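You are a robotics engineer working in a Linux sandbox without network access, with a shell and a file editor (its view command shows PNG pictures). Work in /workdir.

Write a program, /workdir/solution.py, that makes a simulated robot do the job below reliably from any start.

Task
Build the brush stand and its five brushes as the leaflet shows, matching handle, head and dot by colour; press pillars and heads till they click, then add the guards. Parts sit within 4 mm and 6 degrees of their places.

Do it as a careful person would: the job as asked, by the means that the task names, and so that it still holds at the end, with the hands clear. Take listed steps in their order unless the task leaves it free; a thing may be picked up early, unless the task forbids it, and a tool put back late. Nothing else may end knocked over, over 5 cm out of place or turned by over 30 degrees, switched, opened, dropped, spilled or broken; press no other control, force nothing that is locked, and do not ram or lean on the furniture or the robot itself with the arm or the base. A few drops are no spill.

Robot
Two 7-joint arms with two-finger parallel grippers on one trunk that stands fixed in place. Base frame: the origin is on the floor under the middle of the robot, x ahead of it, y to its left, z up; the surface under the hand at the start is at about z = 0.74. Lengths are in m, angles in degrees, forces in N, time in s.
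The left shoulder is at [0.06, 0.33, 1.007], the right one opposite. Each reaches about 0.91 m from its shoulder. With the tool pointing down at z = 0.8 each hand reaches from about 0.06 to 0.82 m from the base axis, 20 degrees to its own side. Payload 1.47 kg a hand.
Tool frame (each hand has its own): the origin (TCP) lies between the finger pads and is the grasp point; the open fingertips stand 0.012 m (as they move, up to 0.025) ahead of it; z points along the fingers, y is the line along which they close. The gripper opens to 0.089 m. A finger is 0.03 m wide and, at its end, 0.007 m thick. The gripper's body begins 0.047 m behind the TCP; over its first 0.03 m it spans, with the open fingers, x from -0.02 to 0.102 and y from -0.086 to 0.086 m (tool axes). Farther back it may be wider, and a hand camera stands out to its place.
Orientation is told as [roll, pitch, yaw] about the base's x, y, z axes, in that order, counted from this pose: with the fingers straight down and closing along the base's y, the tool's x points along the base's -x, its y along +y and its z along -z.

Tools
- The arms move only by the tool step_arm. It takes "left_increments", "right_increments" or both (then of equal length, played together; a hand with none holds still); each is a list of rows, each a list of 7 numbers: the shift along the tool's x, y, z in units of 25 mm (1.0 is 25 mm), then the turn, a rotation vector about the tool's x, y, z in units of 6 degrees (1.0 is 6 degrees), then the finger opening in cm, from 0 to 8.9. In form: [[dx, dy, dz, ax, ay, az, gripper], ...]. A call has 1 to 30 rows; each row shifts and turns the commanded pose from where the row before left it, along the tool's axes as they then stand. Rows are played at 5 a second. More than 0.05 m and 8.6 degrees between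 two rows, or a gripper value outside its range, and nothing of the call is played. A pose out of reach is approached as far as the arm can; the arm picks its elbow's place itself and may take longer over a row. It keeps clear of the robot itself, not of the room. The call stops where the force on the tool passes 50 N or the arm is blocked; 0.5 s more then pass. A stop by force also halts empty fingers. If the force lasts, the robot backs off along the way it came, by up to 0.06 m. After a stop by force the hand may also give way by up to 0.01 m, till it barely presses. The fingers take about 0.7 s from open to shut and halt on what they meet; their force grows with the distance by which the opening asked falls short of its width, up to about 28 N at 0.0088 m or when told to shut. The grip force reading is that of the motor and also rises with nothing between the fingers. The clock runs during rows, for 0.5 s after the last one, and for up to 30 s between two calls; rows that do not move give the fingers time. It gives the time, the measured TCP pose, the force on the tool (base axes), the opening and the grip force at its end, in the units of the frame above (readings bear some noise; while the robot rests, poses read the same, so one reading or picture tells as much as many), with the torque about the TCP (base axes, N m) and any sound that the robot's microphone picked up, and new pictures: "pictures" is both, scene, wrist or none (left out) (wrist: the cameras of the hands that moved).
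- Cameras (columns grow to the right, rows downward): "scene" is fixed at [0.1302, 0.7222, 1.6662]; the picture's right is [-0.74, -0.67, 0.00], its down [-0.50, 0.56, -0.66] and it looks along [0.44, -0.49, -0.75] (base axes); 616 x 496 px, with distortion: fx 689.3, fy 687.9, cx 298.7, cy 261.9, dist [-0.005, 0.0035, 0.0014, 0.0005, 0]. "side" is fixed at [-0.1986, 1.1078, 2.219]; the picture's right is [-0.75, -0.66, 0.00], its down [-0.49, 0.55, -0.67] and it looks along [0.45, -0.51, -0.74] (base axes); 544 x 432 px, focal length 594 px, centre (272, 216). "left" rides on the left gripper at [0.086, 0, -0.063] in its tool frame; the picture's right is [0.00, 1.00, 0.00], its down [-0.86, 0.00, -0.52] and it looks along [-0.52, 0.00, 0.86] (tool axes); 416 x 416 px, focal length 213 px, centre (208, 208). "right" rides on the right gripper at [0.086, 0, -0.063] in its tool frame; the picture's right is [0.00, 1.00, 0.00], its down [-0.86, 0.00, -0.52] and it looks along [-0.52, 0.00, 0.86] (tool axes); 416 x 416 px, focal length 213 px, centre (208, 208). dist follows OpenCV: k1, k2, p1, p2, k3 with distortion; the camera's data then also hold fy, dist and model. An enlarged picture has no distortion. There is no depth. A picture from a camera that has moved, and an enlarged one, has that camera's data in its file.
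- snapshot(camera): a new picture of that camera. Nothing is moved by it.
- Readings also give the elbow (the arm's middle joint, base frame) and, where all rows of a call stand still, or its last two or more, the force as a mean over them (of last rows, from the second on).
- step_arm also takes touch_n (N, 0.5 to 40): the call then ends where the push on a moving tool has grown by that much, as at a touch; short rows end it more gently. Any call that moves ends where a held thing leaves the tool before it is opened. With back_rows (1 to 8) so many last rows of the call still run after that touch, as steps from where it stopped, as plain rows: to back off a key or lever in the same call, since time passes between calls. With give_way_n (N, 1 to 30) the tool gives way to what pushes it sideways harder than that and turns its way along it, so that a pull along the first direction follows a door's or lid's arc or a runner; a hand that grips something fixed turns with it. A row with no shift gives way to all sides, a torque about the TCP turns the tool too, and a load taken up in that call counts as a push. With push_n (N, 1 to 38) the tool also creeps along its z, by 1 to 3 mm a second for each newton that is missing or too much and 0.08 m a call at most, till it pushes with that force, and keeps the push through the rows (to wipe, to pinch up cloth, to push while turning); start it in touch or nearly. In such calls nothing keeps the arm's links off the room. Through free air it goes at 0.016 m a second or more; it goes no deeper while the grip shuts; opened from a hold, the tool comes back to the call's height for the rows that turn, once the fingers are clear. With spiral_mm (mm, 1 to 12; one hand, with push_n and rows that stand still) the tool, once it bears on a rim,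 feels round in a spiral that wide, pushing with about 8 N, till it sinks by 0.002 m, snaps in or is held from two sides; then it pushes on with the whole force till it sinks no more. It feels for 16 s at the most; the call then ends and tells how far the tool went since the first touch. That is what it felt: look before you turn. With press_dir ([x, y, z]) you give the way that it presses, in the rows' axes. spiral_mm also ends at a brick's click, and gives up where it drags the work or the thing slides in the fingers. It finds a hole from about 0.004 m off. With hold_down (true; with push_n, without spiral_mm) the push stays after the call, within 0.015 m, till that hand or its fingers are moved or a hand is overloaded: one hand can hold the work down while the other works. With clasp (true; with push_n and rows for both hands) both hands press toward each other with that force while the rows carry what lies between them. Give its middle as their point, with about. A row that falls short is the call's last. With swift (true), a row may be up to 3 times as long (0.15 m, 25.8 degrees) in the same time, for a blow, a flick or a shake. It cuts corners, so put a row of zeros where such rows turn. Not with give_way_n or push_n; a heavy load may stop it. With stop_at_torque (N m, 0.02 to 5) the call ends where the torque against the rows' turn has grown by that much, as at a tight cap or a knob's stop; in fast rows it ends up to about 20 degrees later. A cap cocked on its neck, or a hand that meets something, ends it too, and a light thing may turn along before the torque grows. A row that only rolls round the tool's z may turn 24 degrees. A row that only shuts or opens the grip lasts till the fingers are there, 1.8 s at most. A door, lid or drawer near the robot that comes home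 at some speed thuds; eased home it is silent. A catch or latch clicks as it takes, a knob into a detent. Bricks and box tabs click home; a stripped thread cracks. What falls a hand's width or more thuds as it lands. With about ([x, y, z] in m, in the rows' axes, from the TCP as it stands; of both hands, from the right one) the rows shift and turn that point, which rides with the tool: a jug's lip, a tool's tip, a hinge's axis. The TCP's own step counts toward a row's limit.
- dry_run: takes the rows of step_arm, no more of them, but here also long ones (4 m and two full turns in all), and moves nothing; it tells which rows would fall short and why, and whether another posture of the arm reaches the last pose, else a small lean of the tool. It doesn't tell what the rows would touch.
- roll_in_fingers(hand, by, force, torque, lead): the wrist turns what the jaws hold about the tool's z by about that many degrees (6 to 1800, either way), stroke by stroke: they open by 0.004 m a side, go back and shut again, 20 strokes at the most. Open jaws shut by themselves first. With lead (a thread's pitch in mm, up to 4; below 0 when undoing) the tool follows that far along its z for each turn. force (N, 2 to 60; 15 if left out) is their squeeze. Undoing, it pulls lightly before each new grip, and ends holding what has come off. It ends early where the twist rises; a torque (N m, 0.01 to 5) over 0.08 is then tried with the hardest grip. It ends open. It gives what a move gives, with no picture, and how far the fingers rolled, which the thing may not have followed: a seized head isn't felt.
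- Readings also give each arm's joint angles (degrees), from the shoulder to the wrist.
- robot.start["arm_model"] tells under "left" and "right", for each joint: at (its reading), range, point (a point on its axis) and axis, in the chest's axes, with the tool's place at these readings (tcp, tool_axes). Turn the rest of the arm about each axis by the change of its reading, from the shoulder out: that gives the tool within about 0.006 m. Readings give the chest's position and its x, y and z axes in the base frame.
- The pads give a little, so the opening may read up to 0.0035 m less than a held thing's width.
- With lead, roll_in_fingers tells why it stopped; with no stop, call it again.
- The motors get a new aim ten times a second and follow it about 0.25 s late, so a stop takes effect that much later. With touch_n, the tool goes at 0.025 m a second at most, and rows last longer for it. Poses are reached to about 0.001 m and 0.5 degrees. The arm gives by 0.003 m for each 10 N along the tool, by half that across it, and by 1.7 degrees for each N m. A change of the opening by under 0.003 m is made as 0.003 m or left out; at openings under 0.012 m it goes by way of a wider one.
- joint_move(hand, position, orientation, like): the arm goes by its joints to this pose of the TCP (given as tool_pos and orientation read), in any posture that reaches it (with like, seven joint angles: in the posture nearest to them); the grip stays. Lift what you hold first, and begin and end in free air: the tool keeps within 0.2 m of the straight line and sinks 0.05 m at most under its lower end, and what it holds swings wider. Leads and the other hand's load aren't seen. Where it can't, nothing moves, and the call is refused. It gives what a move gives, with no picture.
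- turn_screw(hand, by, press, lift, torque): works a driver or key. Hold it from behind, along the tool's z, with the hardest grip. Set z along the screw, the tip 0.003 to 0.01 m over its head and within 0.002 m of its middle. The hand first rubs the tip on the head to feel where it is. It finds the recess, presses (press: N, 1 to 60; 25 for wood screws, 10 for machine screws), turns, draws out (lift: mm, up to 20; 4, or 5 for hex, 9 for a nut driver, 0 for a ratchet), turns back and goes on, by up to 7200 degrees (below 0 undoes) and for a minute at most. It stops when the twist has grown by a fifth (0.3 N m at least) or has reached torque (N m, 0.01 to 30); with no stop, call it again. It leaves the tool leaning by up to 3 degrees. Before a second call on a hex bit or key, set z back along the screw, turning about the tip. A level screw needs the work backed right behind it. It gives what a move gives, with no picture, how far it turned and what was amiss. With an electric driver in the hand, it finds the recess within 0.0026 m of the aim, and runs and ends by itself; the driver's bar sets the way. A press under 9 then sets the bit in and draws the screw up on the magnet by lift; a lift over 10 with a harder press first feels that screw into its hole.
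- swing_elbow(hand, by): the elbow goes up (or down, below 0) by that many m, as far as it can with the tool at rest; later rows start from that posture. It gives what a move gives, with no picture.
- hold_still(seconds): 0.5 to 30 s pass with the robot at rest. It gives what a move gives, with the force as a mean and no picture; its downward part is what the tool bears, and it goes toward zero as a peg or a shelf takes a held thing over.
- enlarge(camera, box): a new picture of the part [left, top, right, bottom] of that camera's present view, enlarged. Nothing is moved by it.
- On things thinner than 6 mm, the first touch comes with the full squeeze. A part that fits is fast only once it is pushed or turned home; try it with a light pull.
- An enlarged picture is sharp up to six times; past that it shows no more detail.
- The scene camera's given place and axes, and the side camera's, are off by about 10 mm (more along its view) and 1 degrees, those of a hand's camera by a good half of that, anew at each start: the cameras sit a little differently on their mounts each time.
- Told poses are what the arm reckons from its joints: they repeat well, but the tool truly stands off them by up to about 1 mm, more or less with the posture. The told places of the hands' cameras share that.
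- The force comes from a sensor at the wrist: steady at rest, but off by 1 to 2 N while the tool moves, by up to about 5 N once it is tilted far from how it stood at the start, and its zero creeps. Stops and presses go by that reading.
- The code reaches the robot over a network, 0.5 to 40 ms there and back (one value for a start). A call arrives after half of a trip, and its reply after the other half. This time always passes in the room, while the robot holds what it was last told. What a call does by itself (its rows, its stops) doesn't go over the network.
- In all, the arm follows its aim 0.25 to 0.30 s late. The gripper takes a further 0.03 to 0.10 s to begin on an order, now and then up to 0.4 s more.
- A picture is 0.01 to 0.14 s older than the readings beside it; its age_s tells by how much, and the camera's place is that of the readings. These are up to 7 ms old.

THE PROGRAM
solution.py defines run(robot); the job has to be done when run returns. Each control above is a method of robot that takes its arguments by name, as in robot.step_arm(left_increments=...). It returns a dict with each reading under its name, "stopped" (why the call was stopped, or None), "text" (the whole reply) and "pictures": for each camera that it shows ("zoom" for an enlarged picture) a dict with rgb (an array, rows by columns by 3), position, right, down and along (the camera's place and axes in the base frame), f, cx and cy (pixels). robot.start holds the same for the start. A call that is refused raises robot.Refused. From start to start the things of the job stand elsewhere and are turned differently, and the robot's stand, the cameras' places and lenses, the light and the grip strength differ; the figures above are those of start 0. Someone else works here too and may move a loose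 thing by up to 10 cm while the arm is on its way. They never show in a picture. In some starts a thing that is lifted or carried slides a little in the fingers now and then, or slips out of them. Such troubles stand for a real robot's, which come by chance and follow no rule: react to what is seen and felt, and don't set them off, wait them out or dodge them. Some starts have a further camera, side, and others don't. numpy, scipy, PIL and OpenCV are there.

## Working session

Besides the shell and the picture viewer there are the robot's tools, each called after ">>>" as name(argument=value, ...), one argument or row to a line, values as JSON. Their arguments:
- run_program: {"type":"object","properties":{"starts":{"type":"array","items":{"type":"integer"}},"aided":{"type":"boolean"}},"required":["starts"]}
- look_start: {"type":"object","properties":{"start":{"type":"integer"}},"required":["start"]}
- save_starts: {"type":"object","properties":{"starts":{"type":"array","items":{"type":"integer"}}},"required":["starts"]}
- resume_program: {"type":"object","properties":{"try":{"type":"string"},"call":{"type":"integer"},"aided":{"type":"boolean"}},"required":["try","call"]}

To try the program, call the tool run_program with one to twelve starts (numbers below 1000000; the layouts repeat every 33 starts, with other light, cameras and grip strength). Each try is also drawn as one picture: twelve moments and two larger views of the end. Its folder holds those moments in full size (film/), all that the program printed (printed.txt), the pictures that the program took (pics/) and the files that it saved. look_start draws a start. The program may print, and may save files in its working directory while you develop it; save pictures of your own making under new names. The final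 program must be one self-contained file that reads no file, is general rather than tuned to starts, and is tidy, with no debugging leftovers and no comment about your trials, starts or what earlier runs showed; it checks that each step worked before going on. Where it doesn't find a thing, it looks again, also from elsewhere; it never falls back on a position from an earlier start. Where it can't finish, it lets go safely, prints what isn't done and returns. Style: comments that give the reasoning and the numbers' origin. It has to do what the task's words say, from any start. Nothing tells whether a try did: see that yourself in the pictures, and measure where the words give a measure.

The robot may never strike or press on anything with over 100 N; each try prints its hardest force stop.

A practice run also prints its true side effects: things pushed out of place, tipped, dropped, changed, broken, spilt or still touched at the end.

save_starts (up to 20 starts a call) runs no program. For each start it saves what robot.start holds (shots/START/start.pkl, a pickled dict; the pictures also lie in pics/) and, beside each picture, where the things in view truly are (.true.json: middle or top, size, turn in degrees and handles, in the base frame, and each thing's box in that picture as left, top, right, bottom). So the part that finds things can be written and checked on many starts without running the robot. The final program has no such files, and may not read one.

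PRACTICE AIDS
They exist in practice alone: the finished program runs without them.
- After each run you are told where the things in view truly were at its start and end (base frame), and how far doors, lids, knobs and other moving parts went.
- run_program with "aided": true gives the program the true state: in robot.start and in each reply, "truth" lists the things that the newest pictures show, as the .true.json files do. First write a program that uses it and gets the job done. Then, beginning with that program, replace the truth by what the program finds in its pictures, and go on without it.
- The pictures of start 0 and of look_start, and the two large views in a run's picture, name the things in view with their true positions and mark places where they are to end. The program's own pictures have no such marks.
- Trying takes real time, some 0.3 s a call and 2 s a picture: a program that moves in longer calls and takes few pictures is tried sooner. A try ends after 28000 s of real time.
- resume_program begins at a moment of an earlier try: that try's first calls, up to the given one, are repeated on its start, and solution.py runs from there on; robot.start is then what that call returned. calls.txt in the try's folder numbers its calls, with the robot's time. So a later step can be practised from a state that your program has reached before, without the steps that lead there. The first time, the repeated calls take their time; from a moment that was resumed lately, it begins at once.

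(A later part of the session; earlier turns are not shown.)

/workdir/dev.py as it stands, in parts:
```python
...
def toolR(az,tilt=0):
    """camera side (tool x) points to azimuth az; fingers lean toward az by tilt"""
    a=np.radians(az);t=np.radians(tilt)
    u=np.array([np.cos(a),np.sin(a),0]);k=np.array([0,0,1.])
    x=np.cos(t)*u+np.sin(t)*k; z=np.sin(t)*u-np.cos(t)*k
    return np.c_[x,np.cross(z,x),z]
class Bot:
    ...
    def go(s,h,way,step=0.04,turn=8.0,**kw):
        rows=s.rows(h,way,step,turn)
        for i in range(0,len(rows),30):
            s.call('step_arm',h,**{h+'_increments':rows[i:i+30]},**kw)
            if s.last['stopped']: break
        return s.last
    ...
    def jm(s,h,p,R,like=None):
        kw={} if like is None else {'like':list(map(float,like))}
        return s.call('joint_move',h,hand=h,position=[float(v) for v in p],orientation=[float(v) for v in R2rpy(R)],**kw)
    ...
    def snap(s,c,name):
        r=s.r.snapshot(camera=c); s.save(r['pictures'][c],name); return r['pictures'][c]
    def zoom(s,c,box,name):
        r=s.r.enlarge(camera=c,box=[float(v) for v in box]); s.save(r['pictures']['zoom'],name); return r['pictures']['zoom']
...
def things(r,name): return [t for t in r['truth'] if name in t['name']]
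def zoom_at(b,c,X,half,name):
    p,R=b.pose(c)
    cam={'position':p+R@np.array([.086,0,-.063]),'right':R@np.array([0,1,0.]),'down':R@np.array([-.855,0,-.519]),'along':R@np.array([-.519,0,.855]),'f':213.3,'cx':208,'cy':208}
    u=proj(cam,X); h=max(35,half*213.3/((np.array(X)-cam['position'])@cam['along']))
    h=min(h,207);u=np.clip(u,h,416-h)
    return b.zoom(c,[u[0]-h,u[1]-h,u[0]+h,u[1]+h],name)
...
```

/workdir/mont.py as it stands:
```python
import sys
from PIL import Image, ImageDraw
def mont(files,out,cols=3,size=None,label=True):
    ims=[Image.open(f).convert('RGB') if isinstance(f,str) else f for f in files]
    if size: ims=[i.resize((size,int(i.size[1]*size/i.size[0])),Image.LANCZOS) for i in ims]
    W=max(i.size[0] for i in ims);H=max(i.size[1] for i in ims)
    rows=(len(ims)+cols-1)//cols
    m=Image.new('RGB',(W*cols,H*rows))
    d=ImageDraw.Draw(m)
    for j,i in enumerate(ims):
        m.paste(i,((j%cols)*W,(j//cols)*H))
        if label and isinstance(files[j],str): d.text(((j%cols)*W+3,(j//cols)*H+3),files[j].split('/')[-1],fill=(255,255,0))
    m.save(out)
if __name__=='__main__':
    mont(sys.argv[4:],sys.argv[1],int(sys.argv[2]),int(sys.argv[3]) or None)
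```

```bash
cd /workdir/runs/011_start2; sed 's/step_arm right//; s/q \[[^]]*\]//; s/(right hand).*got//; s/real.*//; s/None//' printed.txt | cut -c1-130; python3 ../../mont.py ../../tmp/a.png 6 300 e4_{grip,over,press}.png e1_{grip,over,press}.png e0_{grip,over,press}.png e2_{grip,over,press}.png
```

```text
 t 184.5 pos [0.577, -0.4044, 0.8207] [0.0, 0.0, 180.0] F [-0.3, -0.2, 0.4] w 0.0305 0.0   [] 
 t 185.7 pos [0.5769, -0.4054, 0.7784] [0.0, 0.0, 180.0] F [-0.3, -0.1, 0.3] w 0.0305 0.0   [] 
 t 186.9 pos [0.5769, -0.4053, 0.7795] [0.0, 0.0, 180.0] F [-0.1, 0.0, 0.2] w 0.0159 28.5   [] 
 t 191.1 pos [0.5373, 0.0242, 0.8792] [0.1, 0.2, -120.0] F [-0.3, 0.0, 0.7] w 0.0159 27.7   [] 
 t 192.7 pos [0.5376, 0.0231, 0.8709] [0.1, 0.1, -120.1] F [-0.1, 0.0, 0.6] w 0.0159 27.8  stopped in row 5  [] 
 t 193.5 pos [0.5375, 0.0239, 0.8707] [0.2, 0.3, -120.1] F [-0.2, -0.1, 4.0] w 0.0159 27.6   [] 
 t 194.3 pos [0.5378, 0.0233, 0.8702] [0.3, 0.5, -120.1] F [-0.1, 0.1, 6.3] w 0.0159 28.1   [] 
 t 195.2 pos [0.5379, 0.0229, 0.8692] [0.0, -0.1, -120.1] F [0.1, -0.4, 9.4] w 0.0159 27.9   [] 
 t 196.2 pos [0.5371, 0.0238, 0.8692] [0.5, 0.3, -120.1] F [-0.4, -0.8, 12.9] w 0.0159 28.0   [] 
 t 197.0 pos [0.539, 0.0234, 0.8687] [0.1, 0.6, -120.2] F [-0.2, 0.1, 16.3] w 0.0159 27.8   [] 
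 t 197.8 pos [0.5375, 0.0236, 0.8687] [0.3, 0.6, -120.2] F [0.0, 0.2, 18.8] w 0.0159 27.2   [] 
 t 198.6 pos [0.5373, 0.0238, 0.8673] [0.1, 0.2, -120.1] F [-0.1, 0.2, 20.9] w 0.0159 27.4   [] 
 t 199.4 pos [0.5381, 0.0238, 0.8671] [0.3, 0.4, -120.1] F [-0.2, -0.2, 25.0] w 0.0159 28.1   [] 
 t 200.2 pos [0.5375, 0.0229, 0.8658] [0.3, 0.5, -120.2] F [0.1, 0.0, 27.7] w 0.0159 28.3   [] 
 t 201.0 pos [0.5378, 0.0241, 0.8653] [0.5, 0.1, -120.2] F [-0.1, -0.2, 29.9] w 0.0159 27.9   [] 
 t 202.0 pos [0.5372, 0.0223, 0.8618] [-0.1, -0.1, -119.7] F [-0.5, -0.3, 1.5] w 0.0159 28.2  stopped in row 1 (right hand): the f
 t 203.0 pos [0.5417, 0.0278, 0.8886] [0.6, 0.7, -119.7] F [-2.3, -1.3, -0.4] w 0.0159 27.9   ['stops so far: 1, the hardest at 50
 t 204.1 pos [0.5428, 0.0282, 0.8892] [0.5, 1.3, -119.7] F [-0.4, -0.3, 0.3] w 0.0297 0.1   ['stops so far: 1, the hardest at 50 N
 t 207.1 pos [0.555, -0.2494, 0.8213] [0.1, 20.0, 179.7] F [-1.1, -0.7, -0.2] w 0.0297 0.1   ['stops so far: 1, the hardest at 50 
 t 208.3 pos [0.5576, -0.2493, 0.7816] [0.1, 20.0, -179.8] F [-0.2, -0.1, 0.4] w 0.0297 0.0   ['stops so far: 1, the hardest at 50
 t 209.3 pos [0.5575, -0.2491, 0.7818] [0.1, 20.0, -179.8] F [-0.7, -0.4, 0.2] w 0.0159 27.8   ['stops so far: 1, the hardest at 5
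 t 212.8 pos [0.5216, -0.0191, 0.8805] [0.0, 20.3, -120.2] F [-0.6, -0.2, 0.1] w 0.0159 28.1   ['stops so far: 1, the hardest at 5
 t 214.6 pos [0.5222, -0.019, 0.8729] [0.1, 20.4, -120.2] F [-0.6, -0.3, -0.1] w 0.0157 28.7  stopped in row 5  ['stops so far: 1,
 t 215.4 pos [0.5219, -0.0189, 0.873] [0.3, 20.2, -120.0] F [-0.3, -0.2, 4.0] w 0.0157 27.6   ['stops so far: 1, the hardest at 50
 t 216.2 pos [0.522, -0.0193, 0.8721] [0.4, 20.4, -120.0] F [-0.4, -0.2, 6.1] w 0.0157 28.0   ['stops so far: 1, the hardest at 50
 t 217.1 pos [0.523, -0.0193, 0.8717] [0.2, 20.6, -120.2] F [-0.5, -0.1, 9.1] w 0.0157 27.6   ['stops so far: 1, the hardest at 50
 t 217.9 pos [0.5231, -0.0195, 0.8713] [0.2, 20.9, -120.2] F [-0.2, 0.0, 12.5] w 0.0157 27.8   ['stops so far: 1, the hardest at 5
 t 218.7 pos [0.5231, -0.0185, 0.8709] [0.3, 21.1, -120.2] F [0.1, -0.2, 15.8] w 0.0157 27.8   ['stops so far: 1, the hardest at 5
 t 219.4 pos [0.5229, -0.019, 0.8697] [0.3, 20.8, -120.1] F [-0.6, -0.3, 18.6] w 0.0157 28.1   ['stops so far: 1, the hardest at 5
 t 220.2 pos [0.5225, -0.0187, 0.8695] [0.4, 20.7, -120.1] F [-0.3, -0.2, 20.8] w 0.0157 28.0   ['stops so far: 1, the hardest at 
 t 221.1 pos [0.5225, -0.0186, 0.8689] [0.4, 20.5, -119.7] F [-0.5, -0.3, 24.9] w 0.0157 28.2   ['stops so far: 1, the hardest at 
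 t 221.9 pos [0.5213, -0.02, 0.8652] [0.1, 20.3, -120.4] F [-0.3, -1.1, 22.6] w 0.0157 27.4   ['heard: snap', 'stops so far: 1, th
 t 222.9 pos [0.5206, -0.021, 0.8679] [-0.4, 19.8, -120.2] F [-0.3, -0.1, -0.2] w 0.0157 27.3   ['stops so far: 1, the hardest at 
 t 224.4 pos [0.5209, -0.0202, 0.869] [-0.3, 19.8, -120.2] F [-0.6, -0.3, 0.3] w 0.0297 0.1   ['stops so far: 1, the hardest at 50
 t 227.8 pos [0.5522, -0.1973, 0.8202] [0.0, 20.0, -179.7] F [-0.4, -0.2, -0.4] w 0.0297 0.1   ['stops so far: 1, the hardest at 5
 t 228.8 pos [0.5533, -0.1966, 0.7824] [-0.1, 20.1, 179.8] F [-0.6, -0.3, 0.5] w 0.0297 0.1   ['stops so far: 1, the hardest at 50
 t 230.0 pos [0.5531, -0.1967, 0.7822] [0.0, 20.1, 179.8] F [-0.7, -0.6, 0.4] w 0.0157 27.4   ['stops so far: 1, the hardest at 50
 t 233.5 pos [0.5435, 0.0515, 0.8801] [0.2, 19.9, -120.0] F [-0.6, -0.1, 0.2] w 0.0157 27.6   ['stops so far: 1, the hardest at 50
 t 235.2 pos [0.5442, 0.0521, 0.8733] [0.2, 19.9, -120.0] F [-0.4, -0.2, 0.5] w 0.0157 28.2  stopped in row 5  ['stops so far: 1, 
 t 236.0 pos [0.5435, 0.0518, 0.8733] [0.3, 20.2, -119.9] F [0.0, -0.5, 3.8] w 0.0157 27.5   ['stops so far: 1, the hardest at 50 
 t 236.8 pos [0.5445, 0.052, 0.8725] [0.1, 20.1, -120.0] F [-0.2, 0.0, 6.2] w 0.0157 28.0   ['stops so far: 1, the hardest at 50 N
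 t 237.6 pos [0.5448, 0.052, 0.8721] [0.2, 20.3, -119.9] F [-0.3, -0.2, 8.9] w 0.0157 28.0   ['stops so far: 1, the hardest at 50 
 t 238.4 pos [0.5441, 0.0518, 0.8717] [0.3, 20.3, -119.9] F [-0.2, -0.3, 11.3] w 0.0157 28.5   ['stops so far: 1, the hardest at 5
 t 239.2 pos [0.5447, 0.0523, 0.8713] [0.5, 20.6, -119.8] F [-0.2, -0.4, 14.8] w 0.0157 28.2   ['stops so far: 1, the hardest at 5
 t 240.0 pos [0.5439, 0.0523, 0.8701] [0.3, 20.3, -119.9] F [-0.3, 0.0, 16.6] w 0.0157 28.1   ['stops so far: 1, the hardest at 50
 t 240.8 pos [0.5442, 0.0523, 0.87] [0.2, 20.2, -120.0] F [-0.1, -0.1, 18.9] w 0.0157 27.6   ['stops so far: 1, the hardest at 50 
 t 241.6 pos [0.5448, 0.0526, 0.8695] [0.5, 19.9, -119.9] F [-0.3, -0.2, 22.0] w 0.0157 27.4   ['stops so far: 1, the hardest at 5
 t 242.4 pos [0.544, 0.0516, 0.8654] [0.5, 19.8, -119.9] F [-0.1, -0.6, 21.3] w 0.0159 27.4   ['heard: snap', 'stops so far: 1, th
 t 243.4 pos [0.5426, 0.0502, 0.8683] [0.0, 19.3, -120.2] F [-0.1, -0.2, -0.2] w 0.0159 27.6   ['stops so far: 1, the hardest at 5
 t 244.5 pos [0.5428, 0.0507, 0.8688] [-0.1, 19.9, -120.2] F [-0.3, -0.5, 0.1] w 0.0297 0.1   ['stops so far: 1, the hardest at 50
 t 247.9 pos [0.5704, -0.3014, 0.8208] [0.4, -0.2, -179.8] F [0.1, -0.4, 0.7] w 0.0297 0.1   ['stops so far: 1, the hardest at 50 
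 t 249.1 pos [0.5687, -0.2999, 0.7793] [-0.1, 0.0, -179.8] F [0.0, -0.1, 0.2] w 0.0297 0.2   ['stops so far: 1, the hardest at 50 
 t 250.1 pos [0.5685, -0.3, 0.7791] [-0.1, -0.1, 179.7] F [0.1, -0.4, 0.2] w 0.0159 27.6   ['stops so far: 1, the hardest at 50 N'
 t 253.7 pos [0.5137, -0.0475, 0.8797] [0.1, 0.1, -119.8] F [-0.4, 0.0, 0.4] w 0.0159 28.0   ['stops so far: 1, the hardest at 50 
 t 255.6 pos [0.515, -0.0479, 0.8698] [0.1, 0.0, -119.8] F [-0.2, -0.4, -0.4] w 0.0159 28.2  stopped in row 6  ['stops so far: 1, 
 t 256.3 pos [0.5153, -0.0478, 0.8692] [0.2, 0.2, -119.8] F [-0.1, -0.3, 3.0] w 0.0159 27.8   ['stops so far: 1, the hardest at 50
 t 257.1 pos [0.5155, -0.0475, 0.869] [0.3, 0.4, -119.8] F [-0.2, -0.3, 6.8] w 0.0159 27.5   ['stops so far: 1, the hardest at 50 
 t 257.9 pos [0.5154, -0.0474, 0.8683] [0.2, 0.3, -119.8] F [-0.2, -0.3, 10.2] w 0.0159 27.9   ['stops so far: 1, the hardest at 5
 t 258.7 pos [0.5149, -0.0483, 0.8673] [0.3, 0.4, -119.8] F [0.0, -0.4, 12.6] w 0.0159 28.1   ['stops so far: 1, the hardest at 50
 t 259.5 pos [0.5159, -0.0476, 0.8666] [0.0, 0.1, -119.8] F [0.2, -0.4, 15.8] w 0.0159 27.9   ['stops so far: 1, the hardest at 50
 t 260.3 pos [0.5138, -0.0484, 0.8628] [0.0, 0.0, -119.8] F [0.2, -0.1, 14.8] w 0.0159 27.9   ['heard: snap', 'stops so far: 1, th
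 t 261.3 pos [0.5133, -0.0489, 0.8649] [0.0, -0.1, -119.8] F [-0.2, -0.1, 0.4] w 0.0159 27.9   ['stops so far: 1, the hardest at 5
 t 262.5 pos [0.5133, -0.0486, 0.8651] [0.0, -0.1, -119.8] F [0.0, -0.2, 0.2] w 0.0297 0.1   ['stops so far: 1, the hardest at 50 
 t 263.5 pos [0.5153, -0.0474, 0.9193] [0.0, -0.1, -119.8] F [-0.4, -0.2, -0.3] w 0.0297 0.1   ['stops so far: 1, the hardest at 5
```

View /workdir/tmp/a.png

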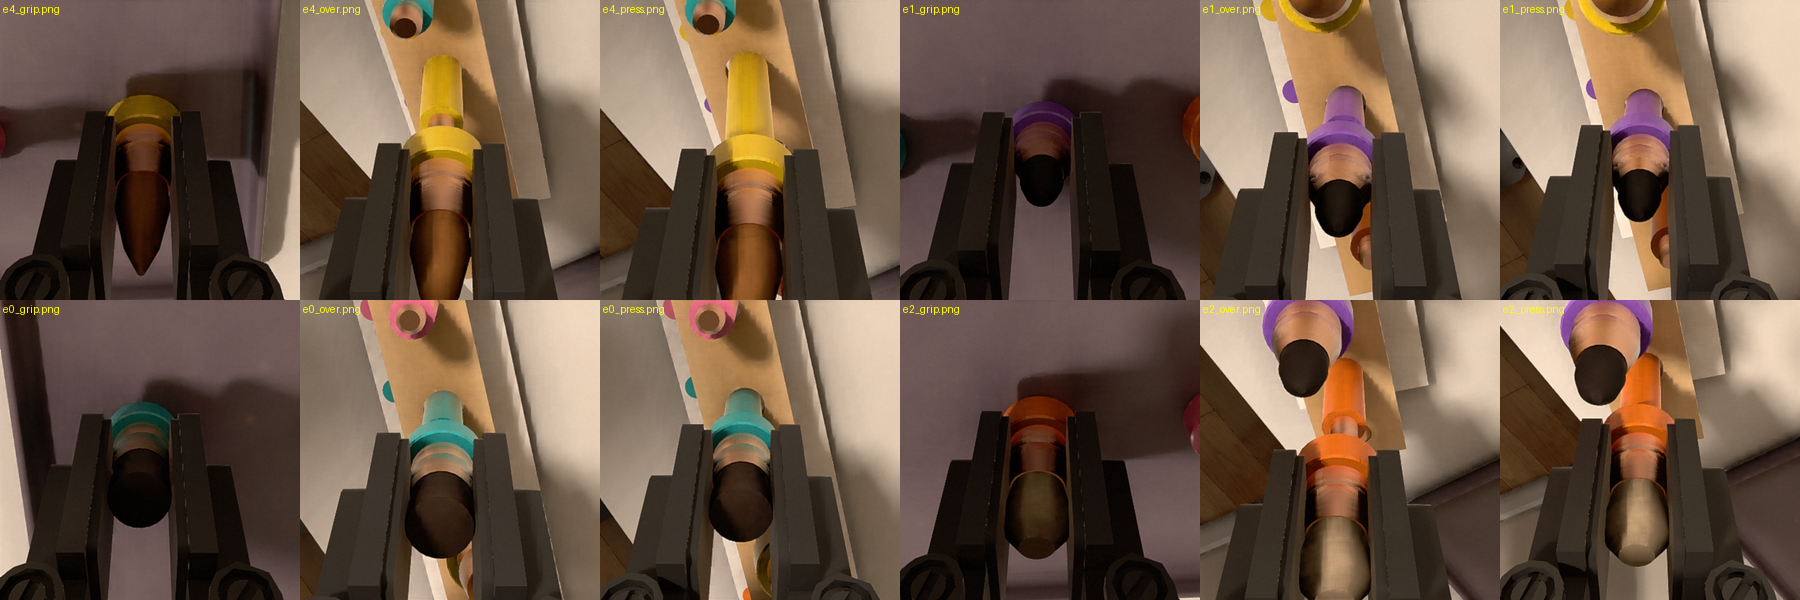

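```bash
cd /workdir; cat >> dev.py <<'EOF'
CAM=np.array([.086,0,-.063])
def leanR(az,toward,t):
    a=np.radians(toward)
    return Rot.from_rotvec(np.radians(t)*np.array([np.sin(a),-np.cos(a),0])).as_matrix()@toolR(az)
EOF
cat > solution.py <<'EOF'
import sys,os
sys.path.insert(0,'/workdir')
from dev import *
def run(robot):
    b=Bot(robot);S=robot.start
    B=things(S,'base')
    if not B: B=things(robot.snapshot(camera='side'),'base')
    c=np.array([*B[0]['centre'][:2],0.756])
    for h,s in(('left',1),('right',-1)):
        b.jm(h,[0.6,0.27*s,1.03],toolR(0,20),like=[0,0,0,100,0,75,0])
    for h,s in(('left',1),('right',-1)):
        b.snap(h,f'{h}_s')
        for i in range(3):
            for j in range(2): b.zoom(h,[i*138,j*138,i*138+140,j*138+140],f'{h}_s{i}{j}')
    for h,s in(('left',1),('right',-1)):
        o='right' if h=='left' else 'left'
        b.go(o,[([0.45,-0.5*s,1.03],toolR(0),None)])
        rad=np.degrees(np.arctan2(c[1]-.33*s,c[0]-.06))
        for k,(daz,dist,lean) in enumerate([(0,.34,20),(-70,.23,20),(0,.23,25),(70,.23,20)]):
            R=leanR(rad+daz,rad,lean)
            ray=R@np.array([-np.sin(np.radians(13)),0,np.cos(np.radians(13))])
            b.go(h,[(c-dist*ray-R@CAM,R,None)])
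            zoom_at(b,h,c,0.12,f'{h}_c{k}')
        b.go(h,[([0.45,0.5*s,1.03],toolR(0),None)])
EOF
```

```text
(no output)
```

>>> run_program(
  starts=[1,5,9,10,11,14,15,19,20,25,27,31],
  aided=true,
)

```text
start 1: the program ran to its end; ended at 41 s after 36 calls; force stops 0; side effects: none; picture: runs/012_start1/film.png
truly, at the start (base frame, m): brush stand base middle [0.695, 0.099, 0.752], turned 21.0 degrees; holder plate middle [0.723, 0.406, 0.756], turned -91.0 degrees; pink brush handle middle [0.575, 0.409, 0.788], turned -91.0 degrees; clear brush guard middle [0.684, -0.087, 0.764], turned -92.0 degrees; teal brush handle middle [0.573, 0.305, 0.788], turned -91.0 degrees; clear brush guard middle [0.682, -0.139, 0.764], turned -92.0 degrees; yellow brush handle middle [0.577, 0.513, 0.788], turned -91.0 degrees; clear brush guard middle [0.68, -0.191, 0.764], turned -92.0 degrees; purple brush handle middle [0.574, 0.357, 0.788], turned -91.0 degrees; clear brush guard middle [0.678, -0.243, 0.764], turned -92.0 degrees; orange brush handle middle [0.576, 0.461, 0.788], turned -91.0 degrees; clear brush guard middle [0.676, -0.295, 0.764], turned -92.0 degrees; stand pillar middle [0.648, 0.447, 0.766], turned -91.0 degrees; stand pillar middle [0.646, 0.367, 0.766], turned -91.0 degrees; pink blending brush head middle [0.588, -0.24, 0.767], turned -92.0 degrees; teal flat top brush head middle [0.594, -0.084, 0.762], turned -92.0 degrees
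truly, at the end (base frame, m): brush stand base middle [0.695, 0.099, 0.752], turned 21.0 degrees; holder plate middle [0.723, 0.406, 0.756], turned -91.0 degrees; pink brush handle middle [0.575, 0.409, 0.788], turned -91.0 degrees; clear brush guard middle [0.684, -0.087, 0.764], turned -92.0 degrees; teal brush handle middle [0.573, 0.305, 0.788], turned -91.0 degrees; clear brush guard middle [0.682, -0.139, 0.764], turned -92.0 degrees; yellow brush handle middle [0.577, 0.513, 0.788], turned -91.0 degrees; clear brush guard middle [0.68, -0.191, 0.764], turned -92.0 degrees; purple brush handle middle [0.574, 0.357, 0.788], turned -91.0 degrees; clear brush guard middle [0.678, -0.243, 0.764], turned -92.0 degrees; orange brush handle middle [0.576, 0.461, 0.788], turned -91.0 degrees; clear brush guard middle [0.676, -0.295, 0.764], turned -92.0 degrees; stand pillar middle [0.648, 0.447, 0.766], turned -91.0 degrees; stand pillar middle [0.646, 0.367, 0.766], turned -91.0 degrees; pink blending brush head middle [0.588, -0.24, 0.767], turned -92.0 degrees; teal flat top brush head middle [0.594, -0.084, 0.762], turned -92.0 degrees
joint_move left t 4.0 pos [0.5998, 0.27, 1.0299] [0.0, 20.1, 180.0] F [0.2, 0.1, -0.3] w 0.0888 0.0 q [ 15  -2  -8 115  -4  47   9] None [] real 3.0
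joint_move right t 7.8 pos [0.6002, -0.27, 1.0299] [-0.1, 19.9, 180.0] F [-0.1, 0.1, -0.1] w 0.0888 0.0 q [ 15  -2  -8 115  -4  47   9] None [] real 2.7
step_arm right t 11.7 pos [0.4487, -0.5002, 1.0301] [0.0, 0.3, 179.7] F [-0.2, -0.1, -0.2] w 0.0888 0.0 q [ -2 -11 -19 118  -4  72 -20] None [] real 1.4
step_arm left t 13.0 pos [0.6011, 0.1338, 1.0044] [-0.2, 19.7, 160.3] F [-0.1, 0.4, -0.4] w 0.0888 0.1 q [ 21   5  -1 111   0  44   0] None [] real 1.0
step_arm left t 15.6 pos [0.6444, 0.1506, 0.9038] [-19.2, 7.1, 88.8] F [0.2, -0.2, -0.6] w 0.0888 0.0 q [  8  18  10 112  -3  30 -72] None [] real 1.9
step_arm left t 18.1 pos [0.6014, 0.1331, 0.8875] [-0.1, 24.9, 160.1] F [-0.1, 0.1, -0.7] w 0.0888 0.1 q [ 22  13  -2 125   1  17  -1] None [] real 1.9
step_arm left t 20.6 pos [0.622, 0.0919, 0.9039] [19.1, 6.6, -129.2] F [0.3, 0.1, -0.4] w 0.0888 0.0 q [ 36  19 -14 112   6  30  68] None [] real 1.8
step_arm left t 23.7 pos [0.4497, 0.4993, 1.0309] [-0.1, -0.1, -179.8] F [-0.4, -0.3, -0.6] w 0.0888 0.1 q [ 15 -13 -35 117  -8  74 -17] None [] real 2.0
step_arm left t 24.5 pos [0.4498, 0.4997, 1.0302] [-0.2, -0.1, 179.8] F [-0.3, 0.0, -0.1] w 0.0888 0.1 q [ 15 -13 -35 117  -8  73 -17] None [] real 0.6
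step_arm right t 28.9 pos [0.6095, 0.0425, 1.0059] [-0.2, 19.7, -145.7] F [-0.3, 0.2, 0.1] w 0.0888 0.0 q [26 23 10 88 -5 50  3] None [] real 2.3
step_arm right t 32.2 pos [0.6217, 0.0894, 0.9036] [-19.1, 7.0, 142.9] F [0.1, -0.2, 0.4] w 0.0888 0.2 q [39 35 -3 86  1 39 73] None [] real 1.7
step_arm right t 34.8 pos [0.6129, 0.0443, 0.8866] [-0.2, 25.1, -145.9] F [-0.2, 0.3, 0.0] w 0.0888 0.0 q [ 24  28  11 102 -11  25   7] None [] real 1.5
step_arm right t 37.3 pos [0.6584, 0.035, 0.9035] [18.8, 6.5, -74.9] F [-0.1, 0.2, 0.1] w 0.0888 0.0 q [ 12  38  26  85 -22  42 -60] None [] real 1.6
step_arm right t 41.1 pos [0.4484, -0.5005, 1.0285] [-0.1, 0.0, 179.9] F [0.2, 0.0, 0.0] w 0.0888 0.1 q [-24 -10   0 118   0  72 -24] None [] real 2.0

start 5: the program ran to its end; ended at 39 s after 36 calls; force stops 0; side effects: none; picture: runs/012_start5/film.png
truly, at the start (base frame, m): brush stand base middle [0.698, 0.028, 0.752], turned 142.0 degrees; holder plate middle [0.767, 0.291, 0.756], turned -92.0 degrees; pink brush handle middle [0.619, 0.295, 0.788], turned -92.0 degrees; clear brush guard middle [0.641, -0.14, 0.764], turned -90.0 degrees; teal brush handle middle [0.616, 0.191, 0.788], turned -92.0 degrees; clear brush guard middle [0.641, -0.192, 0.764], turned -90.0 degrees; yellow brush handle middle [0.622, 0.399, 0.788], turned -92.0 degrees; clear brush guard middle [0.641, -0.244, 0.764], turned -90.0 degrees; purple brush handle middle [0.617, 0.243, 0.788], turned -92.0 degrees; clear brush guard middle [0.641, -0.296, 0.764], turned -90.0 degrees; orange brush handle middle [0.62, 0.347, 0.788], turned -92.0 degrees; clear brush guard middle [0.641, -0.348, 0.764], turned -90.0 degrees; stand pillar middle [0.692, 0.333, 0.766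], turned -92.0 degrees; stand pillar middle [0.69, 0.253, 0.766], turned -92.0 degrees; pink blending brush head middle [0.551, -0.296, 0.767], turned -90.0 degrees; teal flat top brush head middle [0.551, -0.14, 0.762], turned -90.0 degrees
truly, at the end (base frame, m): brush stand base middle [0.698, 0.028, 0.752], turned 142.0 degrees; holder plate middle [0.767, 0.291, 0.756], turned -92.0 degrees; pink brush handle middle [0.619, 0.295, 0.788], turned -92.0 degrees; clear brush guard middle [0.641, -0.14, 0.764], turned -90.0 degrees; teal brush handle middle [0.616, 0.191, 0.788], turned -92.0 degrees; clear brush guard middle [0.641, -0.192, 0.764], turned -90.0 degrees; yellow brush handle middle [0.622, 0.399, 0.788], turned -92.0 degrees; clear brush guard middle [0.641, -0.244, 0.764], turned -90.0 degrees; purple brush handle middle [0.617, 0.243, 0.788], turned -92.0 degrees; clear brush guard middle [0.641, -0.296, 0.764], turned -90.0 degrees; orange brush handle middle [0.62, 0.347, 0.788], turned -92.0 degrees; clear brush guard middle [0.641, -0.348, 0.764], turned -90.0 degrees; stand pillar middle [0.692, 0.333, 0.766], turned -92.0 degrees; stand pillar middle [0.69, 0.253, 0.766], turned -92.0 degrees; pink blending brush head middle [0.551, -0.296, 0.767], turned -90.0 degrees; teal flat top brush head middle [0.551, -0.14, 0.762], turned -90.0 degrees
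joint_move left t 3.8 pos [0.6001, 0.2703, 1.0302] [0.2, 19.9, -179.8] F [-0.1, 0.1, -0.3] w 0.0888 0.1 q [ 15  -2  -8 115  -3  47   9] None [] real 2.1
joint_move right t 7.7 pos [0.5998, -0.2706, 1.0303] [0.0, 20.0, 179.8] F [0.0, -0.2, 0.7] w 0.0888 0.0 q [ 18  -2 -10 115  -4  47  10] None [] real 2.1
step_arm right t 11.7 pos [0.4501, -0.4995, 1.0296] [-0.1, 0.2, -179.6] F [-0.1, 0.0, 0.1] w 0.0888 0.0 q [  4 -12 -26 118  -5  73 -20] None [] real 1.1
step_arm left t 13.4 pos [0.6078, 0.0708, 1.0047] [0.0, 20.0, 154.8] F [-0.1, 0.3, -0.2] w 0.0888 0.1 q [ 24  11   2 104  -1  45   1] None [] real 0.9
step_arm left t 15.9 pos [0.652, 0.0853, 0.9029] [-18.9, 6.7, 83.4] F [0.1, 0.2, -0.2] w 0.0888 0.0 q [ 12  24  11 104  -6  33 -70] None [] real 1.3
step_arm left t 18.4 pos [0.6087, 0.0719, 0.8869] [-0.3, 25.0, 155.0] F [-0.2, 0.4, 0.0] w 0.0888 0.0 q [ 28  18  -3 118   1  19   0] None [] real 1.4
step_arm left t 20.9 pos [0.6237, 0.0267, 0.9035] [18.9, 6.5, -134.4] F [0.0, 0.8, -0.5] w 0.0888 0.2 q [ 44  24 -17 104  11  33  66] None [] real 1.5
step_arm left t 24.3 pos [0.451, 0.4998, 1.0312] [0.0, 0.1, 179.6] F [-0.1, 0.1, 0.1] w 0.0888 0.1 q [ 20 -14 -40 117  -9  73 -16] None [] real 1.8
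step_arm left t 25.0 pos [0.4507, 0.5003, 1.0301] [0.0, 0.1, -179.7] F [0.0, 0.2, 0.1] w 0.0888 0.0 q [ 20 -14 -40 117  -9  73 -16] None [] real 0.7
step_arm right t 28.2 pos [0.6118, -0.0213, 1.0032] [0.2, 19.5, -150.9] F [-0.1, -0.3, 1.3] w 0.0888 0.0 q [28 16  2 97 -1 47  1] None [] real 2.1
step_arm right t 30.7 pos [0.6242, 0.0245, 0.9047] [-19.2, 6.5, 138.3] F [-0.1, -0.4, 0.9] w 0.0888 0.0 q [ 42  28 -11  96   7  35  68] None [] real 1.7
step_arm right t 33.2 pos [0.6114, -0.0199, 0.8878] [-0.1, 25.2, -150.7] F [0.2, -0.1, 1.4] w 0.0888 0.0 q [ 26  22   4 112  -3  21   2] None [] real 1.7
step_arm right t 35.8 pos [0.6568, -0.0337, 0.9026] [18.9, 6.4, -79.6] F [0.1, -0.4, 0.6] w 0.0888 0.1 q [ 11  30  18  96 -13  36 -65] None [] real 1.4
step_arm right t 39.2 pos [0.4486, -0.5002, 1.0297] [-0.3, 0.2, 179.6] F [0.2, 0.5, 0.2] w 0.0888 0.0 q [-17 -11  -6 118  -1  73 -22] None [] real 2.4

start 9: the program ran to its end; ended at 39 s after 36 calls; force stops 0; side effects: none; picture: runs/012_start9/film.png
truly, at the start (base frame, m): brush stand base middle [0.544, 0.14, 0.752], turned 134.0 degrees; holder plate middle [0.687, 0.426, 0.756], turned -95.0 degrees; pink brush handle middle [0.539, 0.439, 0.788], turned -95.0 degrees; clear brush guard middle [0.639, -0.035, 0.764], turned -93.0 degrees; teal brush handle middle [0.53, 0.335, 0.788], turned -95.0 degrees; clear brush guard middle [0.636, -0.086, 0.764], turned -93.0 degrees; yellow brush handle middle [0.549, 0.542, 0.788], turned -95.0 degrees; clear brush guard middle [0.634, -0.138, 0.764], turned -93.0 degrees; purple brush handle middle [0.535, 0.387, 0.788], turned -95.0 degrees; clear brush guard middle [0.631, -0.19, 0.764], turned -93.0 degrees; orange brush handle middle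 [0.544, 0.491, 0.788], turned -95.0 degrees; clear brush guard middle [0.628, -0.242, 0.764], turned -93.0 degrees; stand pillar middle [0.615, 0.472, 0.766], turned -95.0 degrees; stand pillar middle [0.607, 0.393, 0.766], turned -95.0 degrees; pink blending brush head middle [0.541, -0.186, 0.767], turned -93.0 degrees; teal flat top brush head middle [0.549, -0.03, 0.762], turned -93.0 degrees
truly, at the end (base frame, m): brush stand base middle [0.544, 0.14, 0.752], turned 134.0 degrees; holder plate middle [0.687, 0.426, 0.756], turned -95.0 degrees; pink brush handle middle [0.539, 0.439, 0.788], turned -95.0 degrees; clear brush guard middle [0.639, -0.035, 0.764], turned -93.0 degrees; teal brush handle middle [0.53, 0.335, 0.788], turned -95.0 degrees; clear brush guard middle [0.636, -0.086, 0.764], turned -93.0 degrees; yellow brush handle middle [0.549, 0.542, 0.788], turned -95.0 degrees; clear brush guard middle [0.634, -0.138, 0.764], turned -93.0 degrees; purple brush handle middle [0.535, 0.387, 0.788], turned -95.0 degrees; clear brush guard middle [0.631, -0.19, 0.764], turned -93.0 degrees; orange brush handle middle [0.544, 0.491, 0.788], turned -95.0 degrees; clear brush guard middle [0.628, -0.242, 0.764], turned -93.0 degrees; stand pillar middle [0.615, 0.472, 0.766], turned -95.0 degrees; stand pillar middle [0.607, 0.393, 0.766], turned -95.0 degrees; pink blending brush head middle [0.541, -0.186, 0.767], turned -93.0 degrees; teal flat top brush head middle [0.549, -0.03, 0.762], turned -93.0 degrees
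joint_move left t 3.6 pos [0.6002, 0.27, 1.0303] [-0.1, 20.0, -179.9] F [-0.2, 0.2, -0.1] w 0.0887 0.1 q [  6  -2   1 115  -3  47   9] None [] real 2.5
joint_move right t 7.3 pos [0.6, -0.2695, 1.0304] [0.1, 20.0, -180.0] F [-0.5, 0.0, 0.3] w 0.0887 0.1 q [ 15  -2  -8 115  -4  47   9] None [] real 2.4
step_arm right t 11.6 pos [0.4497, -0.5004, 1.0291] [-0.1, -0.2, -179.9] F [-0.5, 0.2, 0.0] w 0.0887 0.0 q [ -2 -11 -20 117  -4  73 -20] None [] real 1.4
step_arm left t 13.2 pos [0.4497, 0.1773, 1.0047] [0.1, 20.3, 158.7] F [0.0, 0.3, -0.2] w 0.0887 0.1 q [ 19 -26   2 142   2  43  -1] None [] real 1.0
step_arm left t 15.8 pos [0.4946, 0.1947, 0.9038] [-18.7, 6.6, 87.4] F [0.1, 0.0, -0.1] w 0.0887 0.0 q [ 30  -9 -14 145  -1  24 -74] None [] real 1.3
step_arm left t 18.3 pos [0.4516, 0.1757, 0.8876] [0.1, 25.1, 158.8] F [0.2, 0.3, -0.1] w 0.0887 0.0 q [ 18 -14   4 157   3  12  -2] None [] real 1.4
step_arm left t 20.8 pos [0.4701, 0.1349, 0.9027] [18.9, 6.6, -130.2] F [0.3, 0.4, 0.0] w 0.0887 0.1 q [  4  -9  23 145   5  24  71] None [] real 1.5
step_arm left t 23.6 pos [0.4523, 0.4995, 1.0306] [0.1, 0.0, 179.9] F [-0.3, 0.2, -0.2] w 0.0887 0.1 q [ -6 -10 -16 117  -3  73 -21] None [] real 1.5
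step_arm left t 24.4 pos [0.4503, 0.5001, 1.0308] [0.0, 0.0, 179.9] F [-0.5, -0.1, 0.0] w 0.0887 0.0 q [ -6 -11 -16 117  -3  73 -21] None [] real 0.8
step_arm right t 27.9 pos [0.4728, 0.0705, 1.0039] [0.3, 19.8, -135.9] F [-0.2, -0.1, 0.6] w 0.0887 0.3 q [ 27   6  17 111  -3  44   2] None [] real 2.1
step_arm right t 30.6 pos [0.4742, 0.1168, 0.9043] [-19.2, 6.7, 153.2] F [-0.5, 0.1, 0.4] w 0.0887 0.1 q [ 38  18   9 112  -7  30  78] None [] real 1.5
step_arm right t 33.1 pos [0.4719, 0.0711, 0.8869] [0.2, 25.1, -135.7] F [-0.6, 0.2, 0.5] w 0.0887 0.0 q [ 23  14  21 125 -14  17  10] None [] real 1.4
step_arm right t 35.6 pos [0.5208, 0.0701, 0.9037] [18.8, 6.9, -65.0] F [-0.4, -0.1, 0.2] w 0.0887 0.0 q [  9  22  34 111 -19  32 -60] None [] real 1.4
step_arm right t 39.3 pos [0.4506, -0.4989, 1.0307] [0.0, 0.2, 179.9] F [0.1, -0.1, 0.7] w 0.0887 0.0 q [-29 -10   5 118   1  73 -24] None [] real 2.4

start 10: the program ran to its end; ended at 42 s after 36 calls; force stops 0; side effects: none; picture: runs/012_start10/film.png
truly, at the start (base frame, m): brush stand base middle [0.655, -0.06, 0.752], turned -21.0 degrees; holder plate middle [0.8, 0.318, 0.756], turned -79.0 degrees; pink brush handle middle [0.655, 0.29, 0.788], turned -79.0 degrees; clear brush guard middle [0.717, -0.182, 0.764], turned -89.0 degrees; teal brush handle middle [0.675, 0.188, 0.788], turned -79.0 degrees; clear brush guard middle [0.718, -0.234, 0.764], turned -89.0 degrees; yellow brush handle middle [0.635, 0.392, 0.788], turned -79.0 degrees; clear brush guard middle [0.719, -0.286, 0.764], turned -89.0 degrees; purple brush handle middle [0.665, 0.239, 0.788], turned -79.0 degrees; clear brush guard middle [0.72, -0.338, 0.764], turned -89.0 degrees; orange brush handle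 middle [0.645, 0.341, 0.788], turned -79.0 degrees; clear brush guard middle [0.722, -0.39, 0.764], turned -89.0 degrees; stand pillar middle [0.718, 0.343, 0.766], turned -79.0 degrees; stand pillar middle [0.733, 0.264, 0.766], turned -79.0 degrees; pink blending brush head middle [0.631, -0.34, 0.767], turned -89.0 degrees; teal flat top brush head middle [0.627, -0.184, 0.762], turned -89.0 degrees
truly, at the end (base frame, m): brush stand base middle [0.655, -0.06, 0.752], turned -21.0 degrees; holder plate middle [0.8, 0.318, 0.756], turned -79.0 degrees; pink brush handle middle [0.655, 0.29, 0.788], turned -79.0 degrees; clear brush guard middle [0.717, -0.182, 0.764], turned -89.0 degrees; teal brush handle middle [0.675, 0.188, 0.788], turned -79.0 degrees; clear brush guard middle [0.718, -0.234, 0.764], turned -89.0 degrees; yellow brush handle middle [0.635, 0.392, 0.788], turned -79.0 degrees; clear brush guard middle [0.719, -0.286, 0.764], turned -89.0 degrees; purple brush handle middle [0.665, 0.239, 0.788], turned -79.0 degrees; clear brush guard middle [0.72, -0.338, 0.764], turned -89.0 degrees; orange brush handle middle [0.645, 0.341, 0.788], turned -79.0 degrees; clear brush guard middle [0.722, -0.39, 0.764], turned -89.0 degrees; stand pillar middle [0.718, 0.343, 0.766], turned -79.0 degrees; stand pillar middle [0.733, 0.264, 0.766], turned -79.0 degrees; pink blending brush head middle [0.631, -0.34, 0.767], turned -89.0 degrees; teal flat top brush head middle [0.627, -0.184, 0.762], turned -89.0 degrees
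joint_move left t 3.4 pos [0.5999, 0.269, 1.0301] [0.1, 19.9, 179.8] F [0.0, 0.0, 0.1] w 0.0888 0.1 q [ -3  -2  10 115  -3  47   8] None [] real 2.1
joint_move right t 6.8 pos [0.6002, -0.2697, 1.03] [0.2, 19.9, 180.0] F [0.1, -0.1, -0.1] w 0.0888 0.0 q [ -2  -2   9 115  -3  47   9] None [] real 2.1
step_arm right t 12.0 pos [0.4503, -0.4996, 1.0285] [-0.1, 0.0, -179.7] F [0.6, 0.1, -0.3] w 0.0888 0.0 q [-14 -10  -9 118  -2  73 -22] None [] real 1.6
step_arm left t 14.0 pos [0.5715, -0.0051, 1.0045] [-0.3, 20.0, 146.8] F [0.0, 0.3, 0.4] w 0.0888 0.0 q [ 12  13  23 103  -8  46   5] None [] real 1.3
step_arm left t 16.6 pos [0.6179, 0.003, 0.9035] [-18.8, 6.7, 75.7] F [-0.2, 0.0, 0.1] w 0.0888 0.1 q [  4  28  29 101 -20  35 -60] None [] real 1.3
step_arm left t 19.1 pos [0.5716, -0.0055, 0.8869] [0.3, 25.0, 147.1] F [-0.3, 0.2, 0.2] w 0.0888 0.0 q [ 18  19  15 117 -12  20   8] None [] real 1.7
step_arm left t 21.7 pos [0.5811, -0.0501, 0.9032] [18.7, 6.8, -142.2] F [-0.2, 0.4, -0.1] w 0.0888 0.0 q [ 35  24   1 102  -3  34  75] None [] real 1.5
step_arm left t 25.5 pos [0.4511, 0.5001, 1.0292] [0.5, 0.1, 180.0] F [0.1, 0.2, 0.1] w 0.0888 0.0 q [  2 -11 -23 117  -4  73 -20] None [] real 2.2
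step_arm left t 26.3 pos [0.4499, 0.4994, 1.0303] [-0.4, 0.2, -179.9] F [-0.1, 0.2, 0.1] w 0.0888 0.0 q [  2 -12 -23 118  -5  73 -19] None [] real 0.7
step_arm right t 29.9 pos [0.5645, -0.1026, 1.0064] [-0.1, 20.4, -155.8] F [0.1, -0.1, -0.6] w 0.0888 0.1 q [  8   1  17 117   0  42   0] None [] real 2.1
step_arm right t 32.6 pos [0.5809, -0.0589, 0.9037] [-18.8, 6.6, 133.5] F [0.0, -0.1, -0.1] w 0.0888 0.1 q [ 17  15  11 117  -8  29  78] None [] real 1.5
step_arm right t 36.0 pos [0.5643, -0.0995, 0.8867] [-0.2, 25.0, -155.9] F [0.1, -0.2, -0.2] w 0.0888 0.0 q [  3  10  21 130 -11  16   8] None [] real 2.3
step_arm right t 38.6 pos [0.6084, -0.117, 0.9038] [18.9, 6.4, -84.6] F [0.2, -0.2, -0.1] w 0.0888 0.0 q [-10  17  32 116 -15  30 -63] None [] real 1.8
step_arm right t 41.8 pos [0.4511, -0.5008, 1.0309] [0.0, -0.1, -180.0] F [0.3, 0.1, 0.0] w 0.0888 0.0 q [-38 -10  14 117   2  73 -26] None [] real 2.2

start 11: the program ran to its end; ended at 40 s after 36 calls; force stops 0; side effects: none; picture: runs/012_start11/film.png
truly, at the start (base frame, m): brush stand base middle [0.739, -0.004, 0.752], turned 147.0 degrees; holder plate middle [0.782, 0.264, 0.756], turned -102.0 degrees; pink brush handle middle [0.638, 0.295, 0.788], turned -102.0 degrees; clear brush guard middle [0.71, -0.173, 0.764], turned -93.0 degrees; teal brush handle middle [0.616, 0.193, 0.788], turned -102.0 degrees; clear brush guard middle [0.707, -0.225, 0.764], turned -93.0 degrees; yellow brush handle middle [0.66, 0.397, 0.788], turned -102.0 degrees; clear brush guard middle [0.704, -0.277, 0.764], turned -93.0 degrees; purple brush handle middle [0.627, 0.244, 0.788], turned -102.0 degrees; clear brush guard middle [0.701, -0.329, 0.764], turned -93.0 degrees;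 orange brush handle middle [0.649, 0.346, 0.788], turned -102.0 degrees; clear brush guard middle [0.699, -0.38, 0.764], turned -93.0 degrees; stand pillar middle [0.716, 0.319, 0.766], turned -102.0 degrees; stand pillar middle [0.7, 0.241, 0.766], turned -102.0 degrees; pink blending brush head middle [0.612, -0.324, 0.767], turned -93.0 degrees; teal flat top brush head middle [0.62, -0.168, 0.762], turned -93.0 degrees
truly, at the end (base frame, m): brush stand base middle [0.739, -0.004, 0.752], turned 147.0 degrees; holder plate middle [0.782, 0.264, 0.756], turned -102.0 degrees; pink brush handle middle [0.638, 0.295, 0.788], turned -102.0 degrees; clear brush guard middle [0.71, -0.173, 0.764], turned -93.0 degrees; teal brush handle middle [0.616, 0.193, 0.788], turned -102.0 degrees; clear brush guard middle [0.707, -0.225, 0.764], turned -93.0 degrees; yellow brush handle middle [0.66, 0.397, 0.788], turned -102.0 degrees; clear brush guard middle [0.704, -0.277, 0.764], turned -93.0 degrees; purple brush handle middle [0.627, 0.244, 0.788], turned -102.0 degrees; clear brush guard middle [0.701, -0.329, 0.764], turned -93.0 degrees; orange brush handle middle [0.649, 0.346, 0.788], turned -102.0 degrees; clear brush guard middle [0.699, -0.38, 0.764], turned -93.0 degrees; stand pillar middle [0.716, 0.319, 0.766], turned -102.0 degrees; stand pillar middle [0.7, 0.241, 0.766], turned -102.0 degrees; pink blending brush head middle [0.612, -0.324, 0.767], turned -93.0 degrees; teal flat top brush head middle [0.62, -0.168, 0.762], turned -93.0 degrees
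joint_move left t 4.0 pos [0.5999, 0.2706, 1.0303] [0.1, 20.2, -179.8] F [-0.1, 0.0, -0.1] w 0.0888 0.0 q [ 12  -2  -5 116  -4  46   9] None [] real 2.7
joint_move right t 7.8 pos [0.5998, -0.2704, 1.0302] [-0.1, 20.1, 179.8] F [0.2, 0.0, -0.3] w 0.0888 0.1 q [ 18  -2 -11 115  -4  47  10] None [] real 2.7
step_arm right t 11.9 pos [0.4496, -0.5008, 1.0305] [0.1, -0.1, 180.0] F [-0.4, 0.0, -0.6] w 0.0888 0.0 q [  5 -12 -26 117  -5  73 -19] None [] real 1.3
step_arm left t 13.8 pos [0.6483, 0.0404, 1.0033] [-0.1, 19.7, 153.6] F [-0.1, -0.3, -0.2] w 0.0888 0.1 q [22 21  5 90 -3 49  2] None [] real 1.1
step_arm left t 16.2 pos [0.6942, 0.0545, 0.9034] [-19.0, 6.7, 82.5] F [0.2, -0.3, -0.1] w 0.0888 0.1 q [ 10  34  16  89 -12  39 -66] None [] real 1.5
step_arm left t 18.7 pos [0.6496, 0.0396, 0.8878] [0.0, 25.0, 154.1] F [0.0, 0.1, -0.1] w 0.0888 0.0 q [ 25  26   2 105  -2  24   2] None [] real 1.4
step_arm left t 21.2 pos [0.6656, -0.0043, 0.9028] [18.7, 6.4, -135.2] F [-0.3, 0.0, -0.6] w 0.0888 0.0 q [ 39  34 -12  88   9  39  67] None [] real 1.5
step_arm left t 24.9 pos [0.4489, 0.5009, 1.0297] [0.1, 0.1, 179.7] F [0.1, -0.4, -0.1] w 0.0888 0.1 q [ 13 -13 -34 118  -7  73 -18] None [] real 2.1
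step_arm left t 25.6 pos [0.4513, 0.499, 1.0302] [0.0, 0.0, -179.7] F [0.1, 0.1, 0.0] w 0.0888 0.1 q [ 14 -12 -34 117  -7  73 -17] None [] real 0.4
step_arm right t 28.8 pos [0.6493, -0.0473, 1.0063] [0.1, 20.2, -154.3] F [0.2, -0.5, -0.4] w 0.0888 0.3 q [26 20 -1 91  0 48  0] None [] real 1.9
step_arm right t 31.4 pos [0.6642, -0.0039, 0.9037] [-18.9, 6.5, 134.7] F [-0.1, -0.4, -0.6] w 0.0888 0.0 q [ 39  33 -13  90  10  38  67] None [] real 1.6
step_arm right t 33.9 pos [0.6491, -0.0472, 0.8871] [0.4, 25.3, -154.2] F [0.6, 0.0, -0.2] w 0.0888 0.0 q [ 25  25   1 107  -2  23   1] None [] real 1.4
step_arm right t 36.4 pos [0.6946, -0.0613, 0.9034] [18.4, 6.8, -83.2] F [0.0, -0.5, -1.0] w 0.0888 0.0 q [  9  34  16  89 -12  39 -66] None [] real 1.5
step_arm right t 40.4 pos [0.4473, -0.4982, 1.0288] [-0.1, 0.4, 179.9] F [0.3, 0.0, -0.1] w 0.0888 0.1 q [-16 -11  -7 119  -1  72 -22] None [] real 2.5

start 14: the program ran to its end; ended at 44 s after 36 calls; force stops 0; side effects: none; picture: runs/012_start14/film.png
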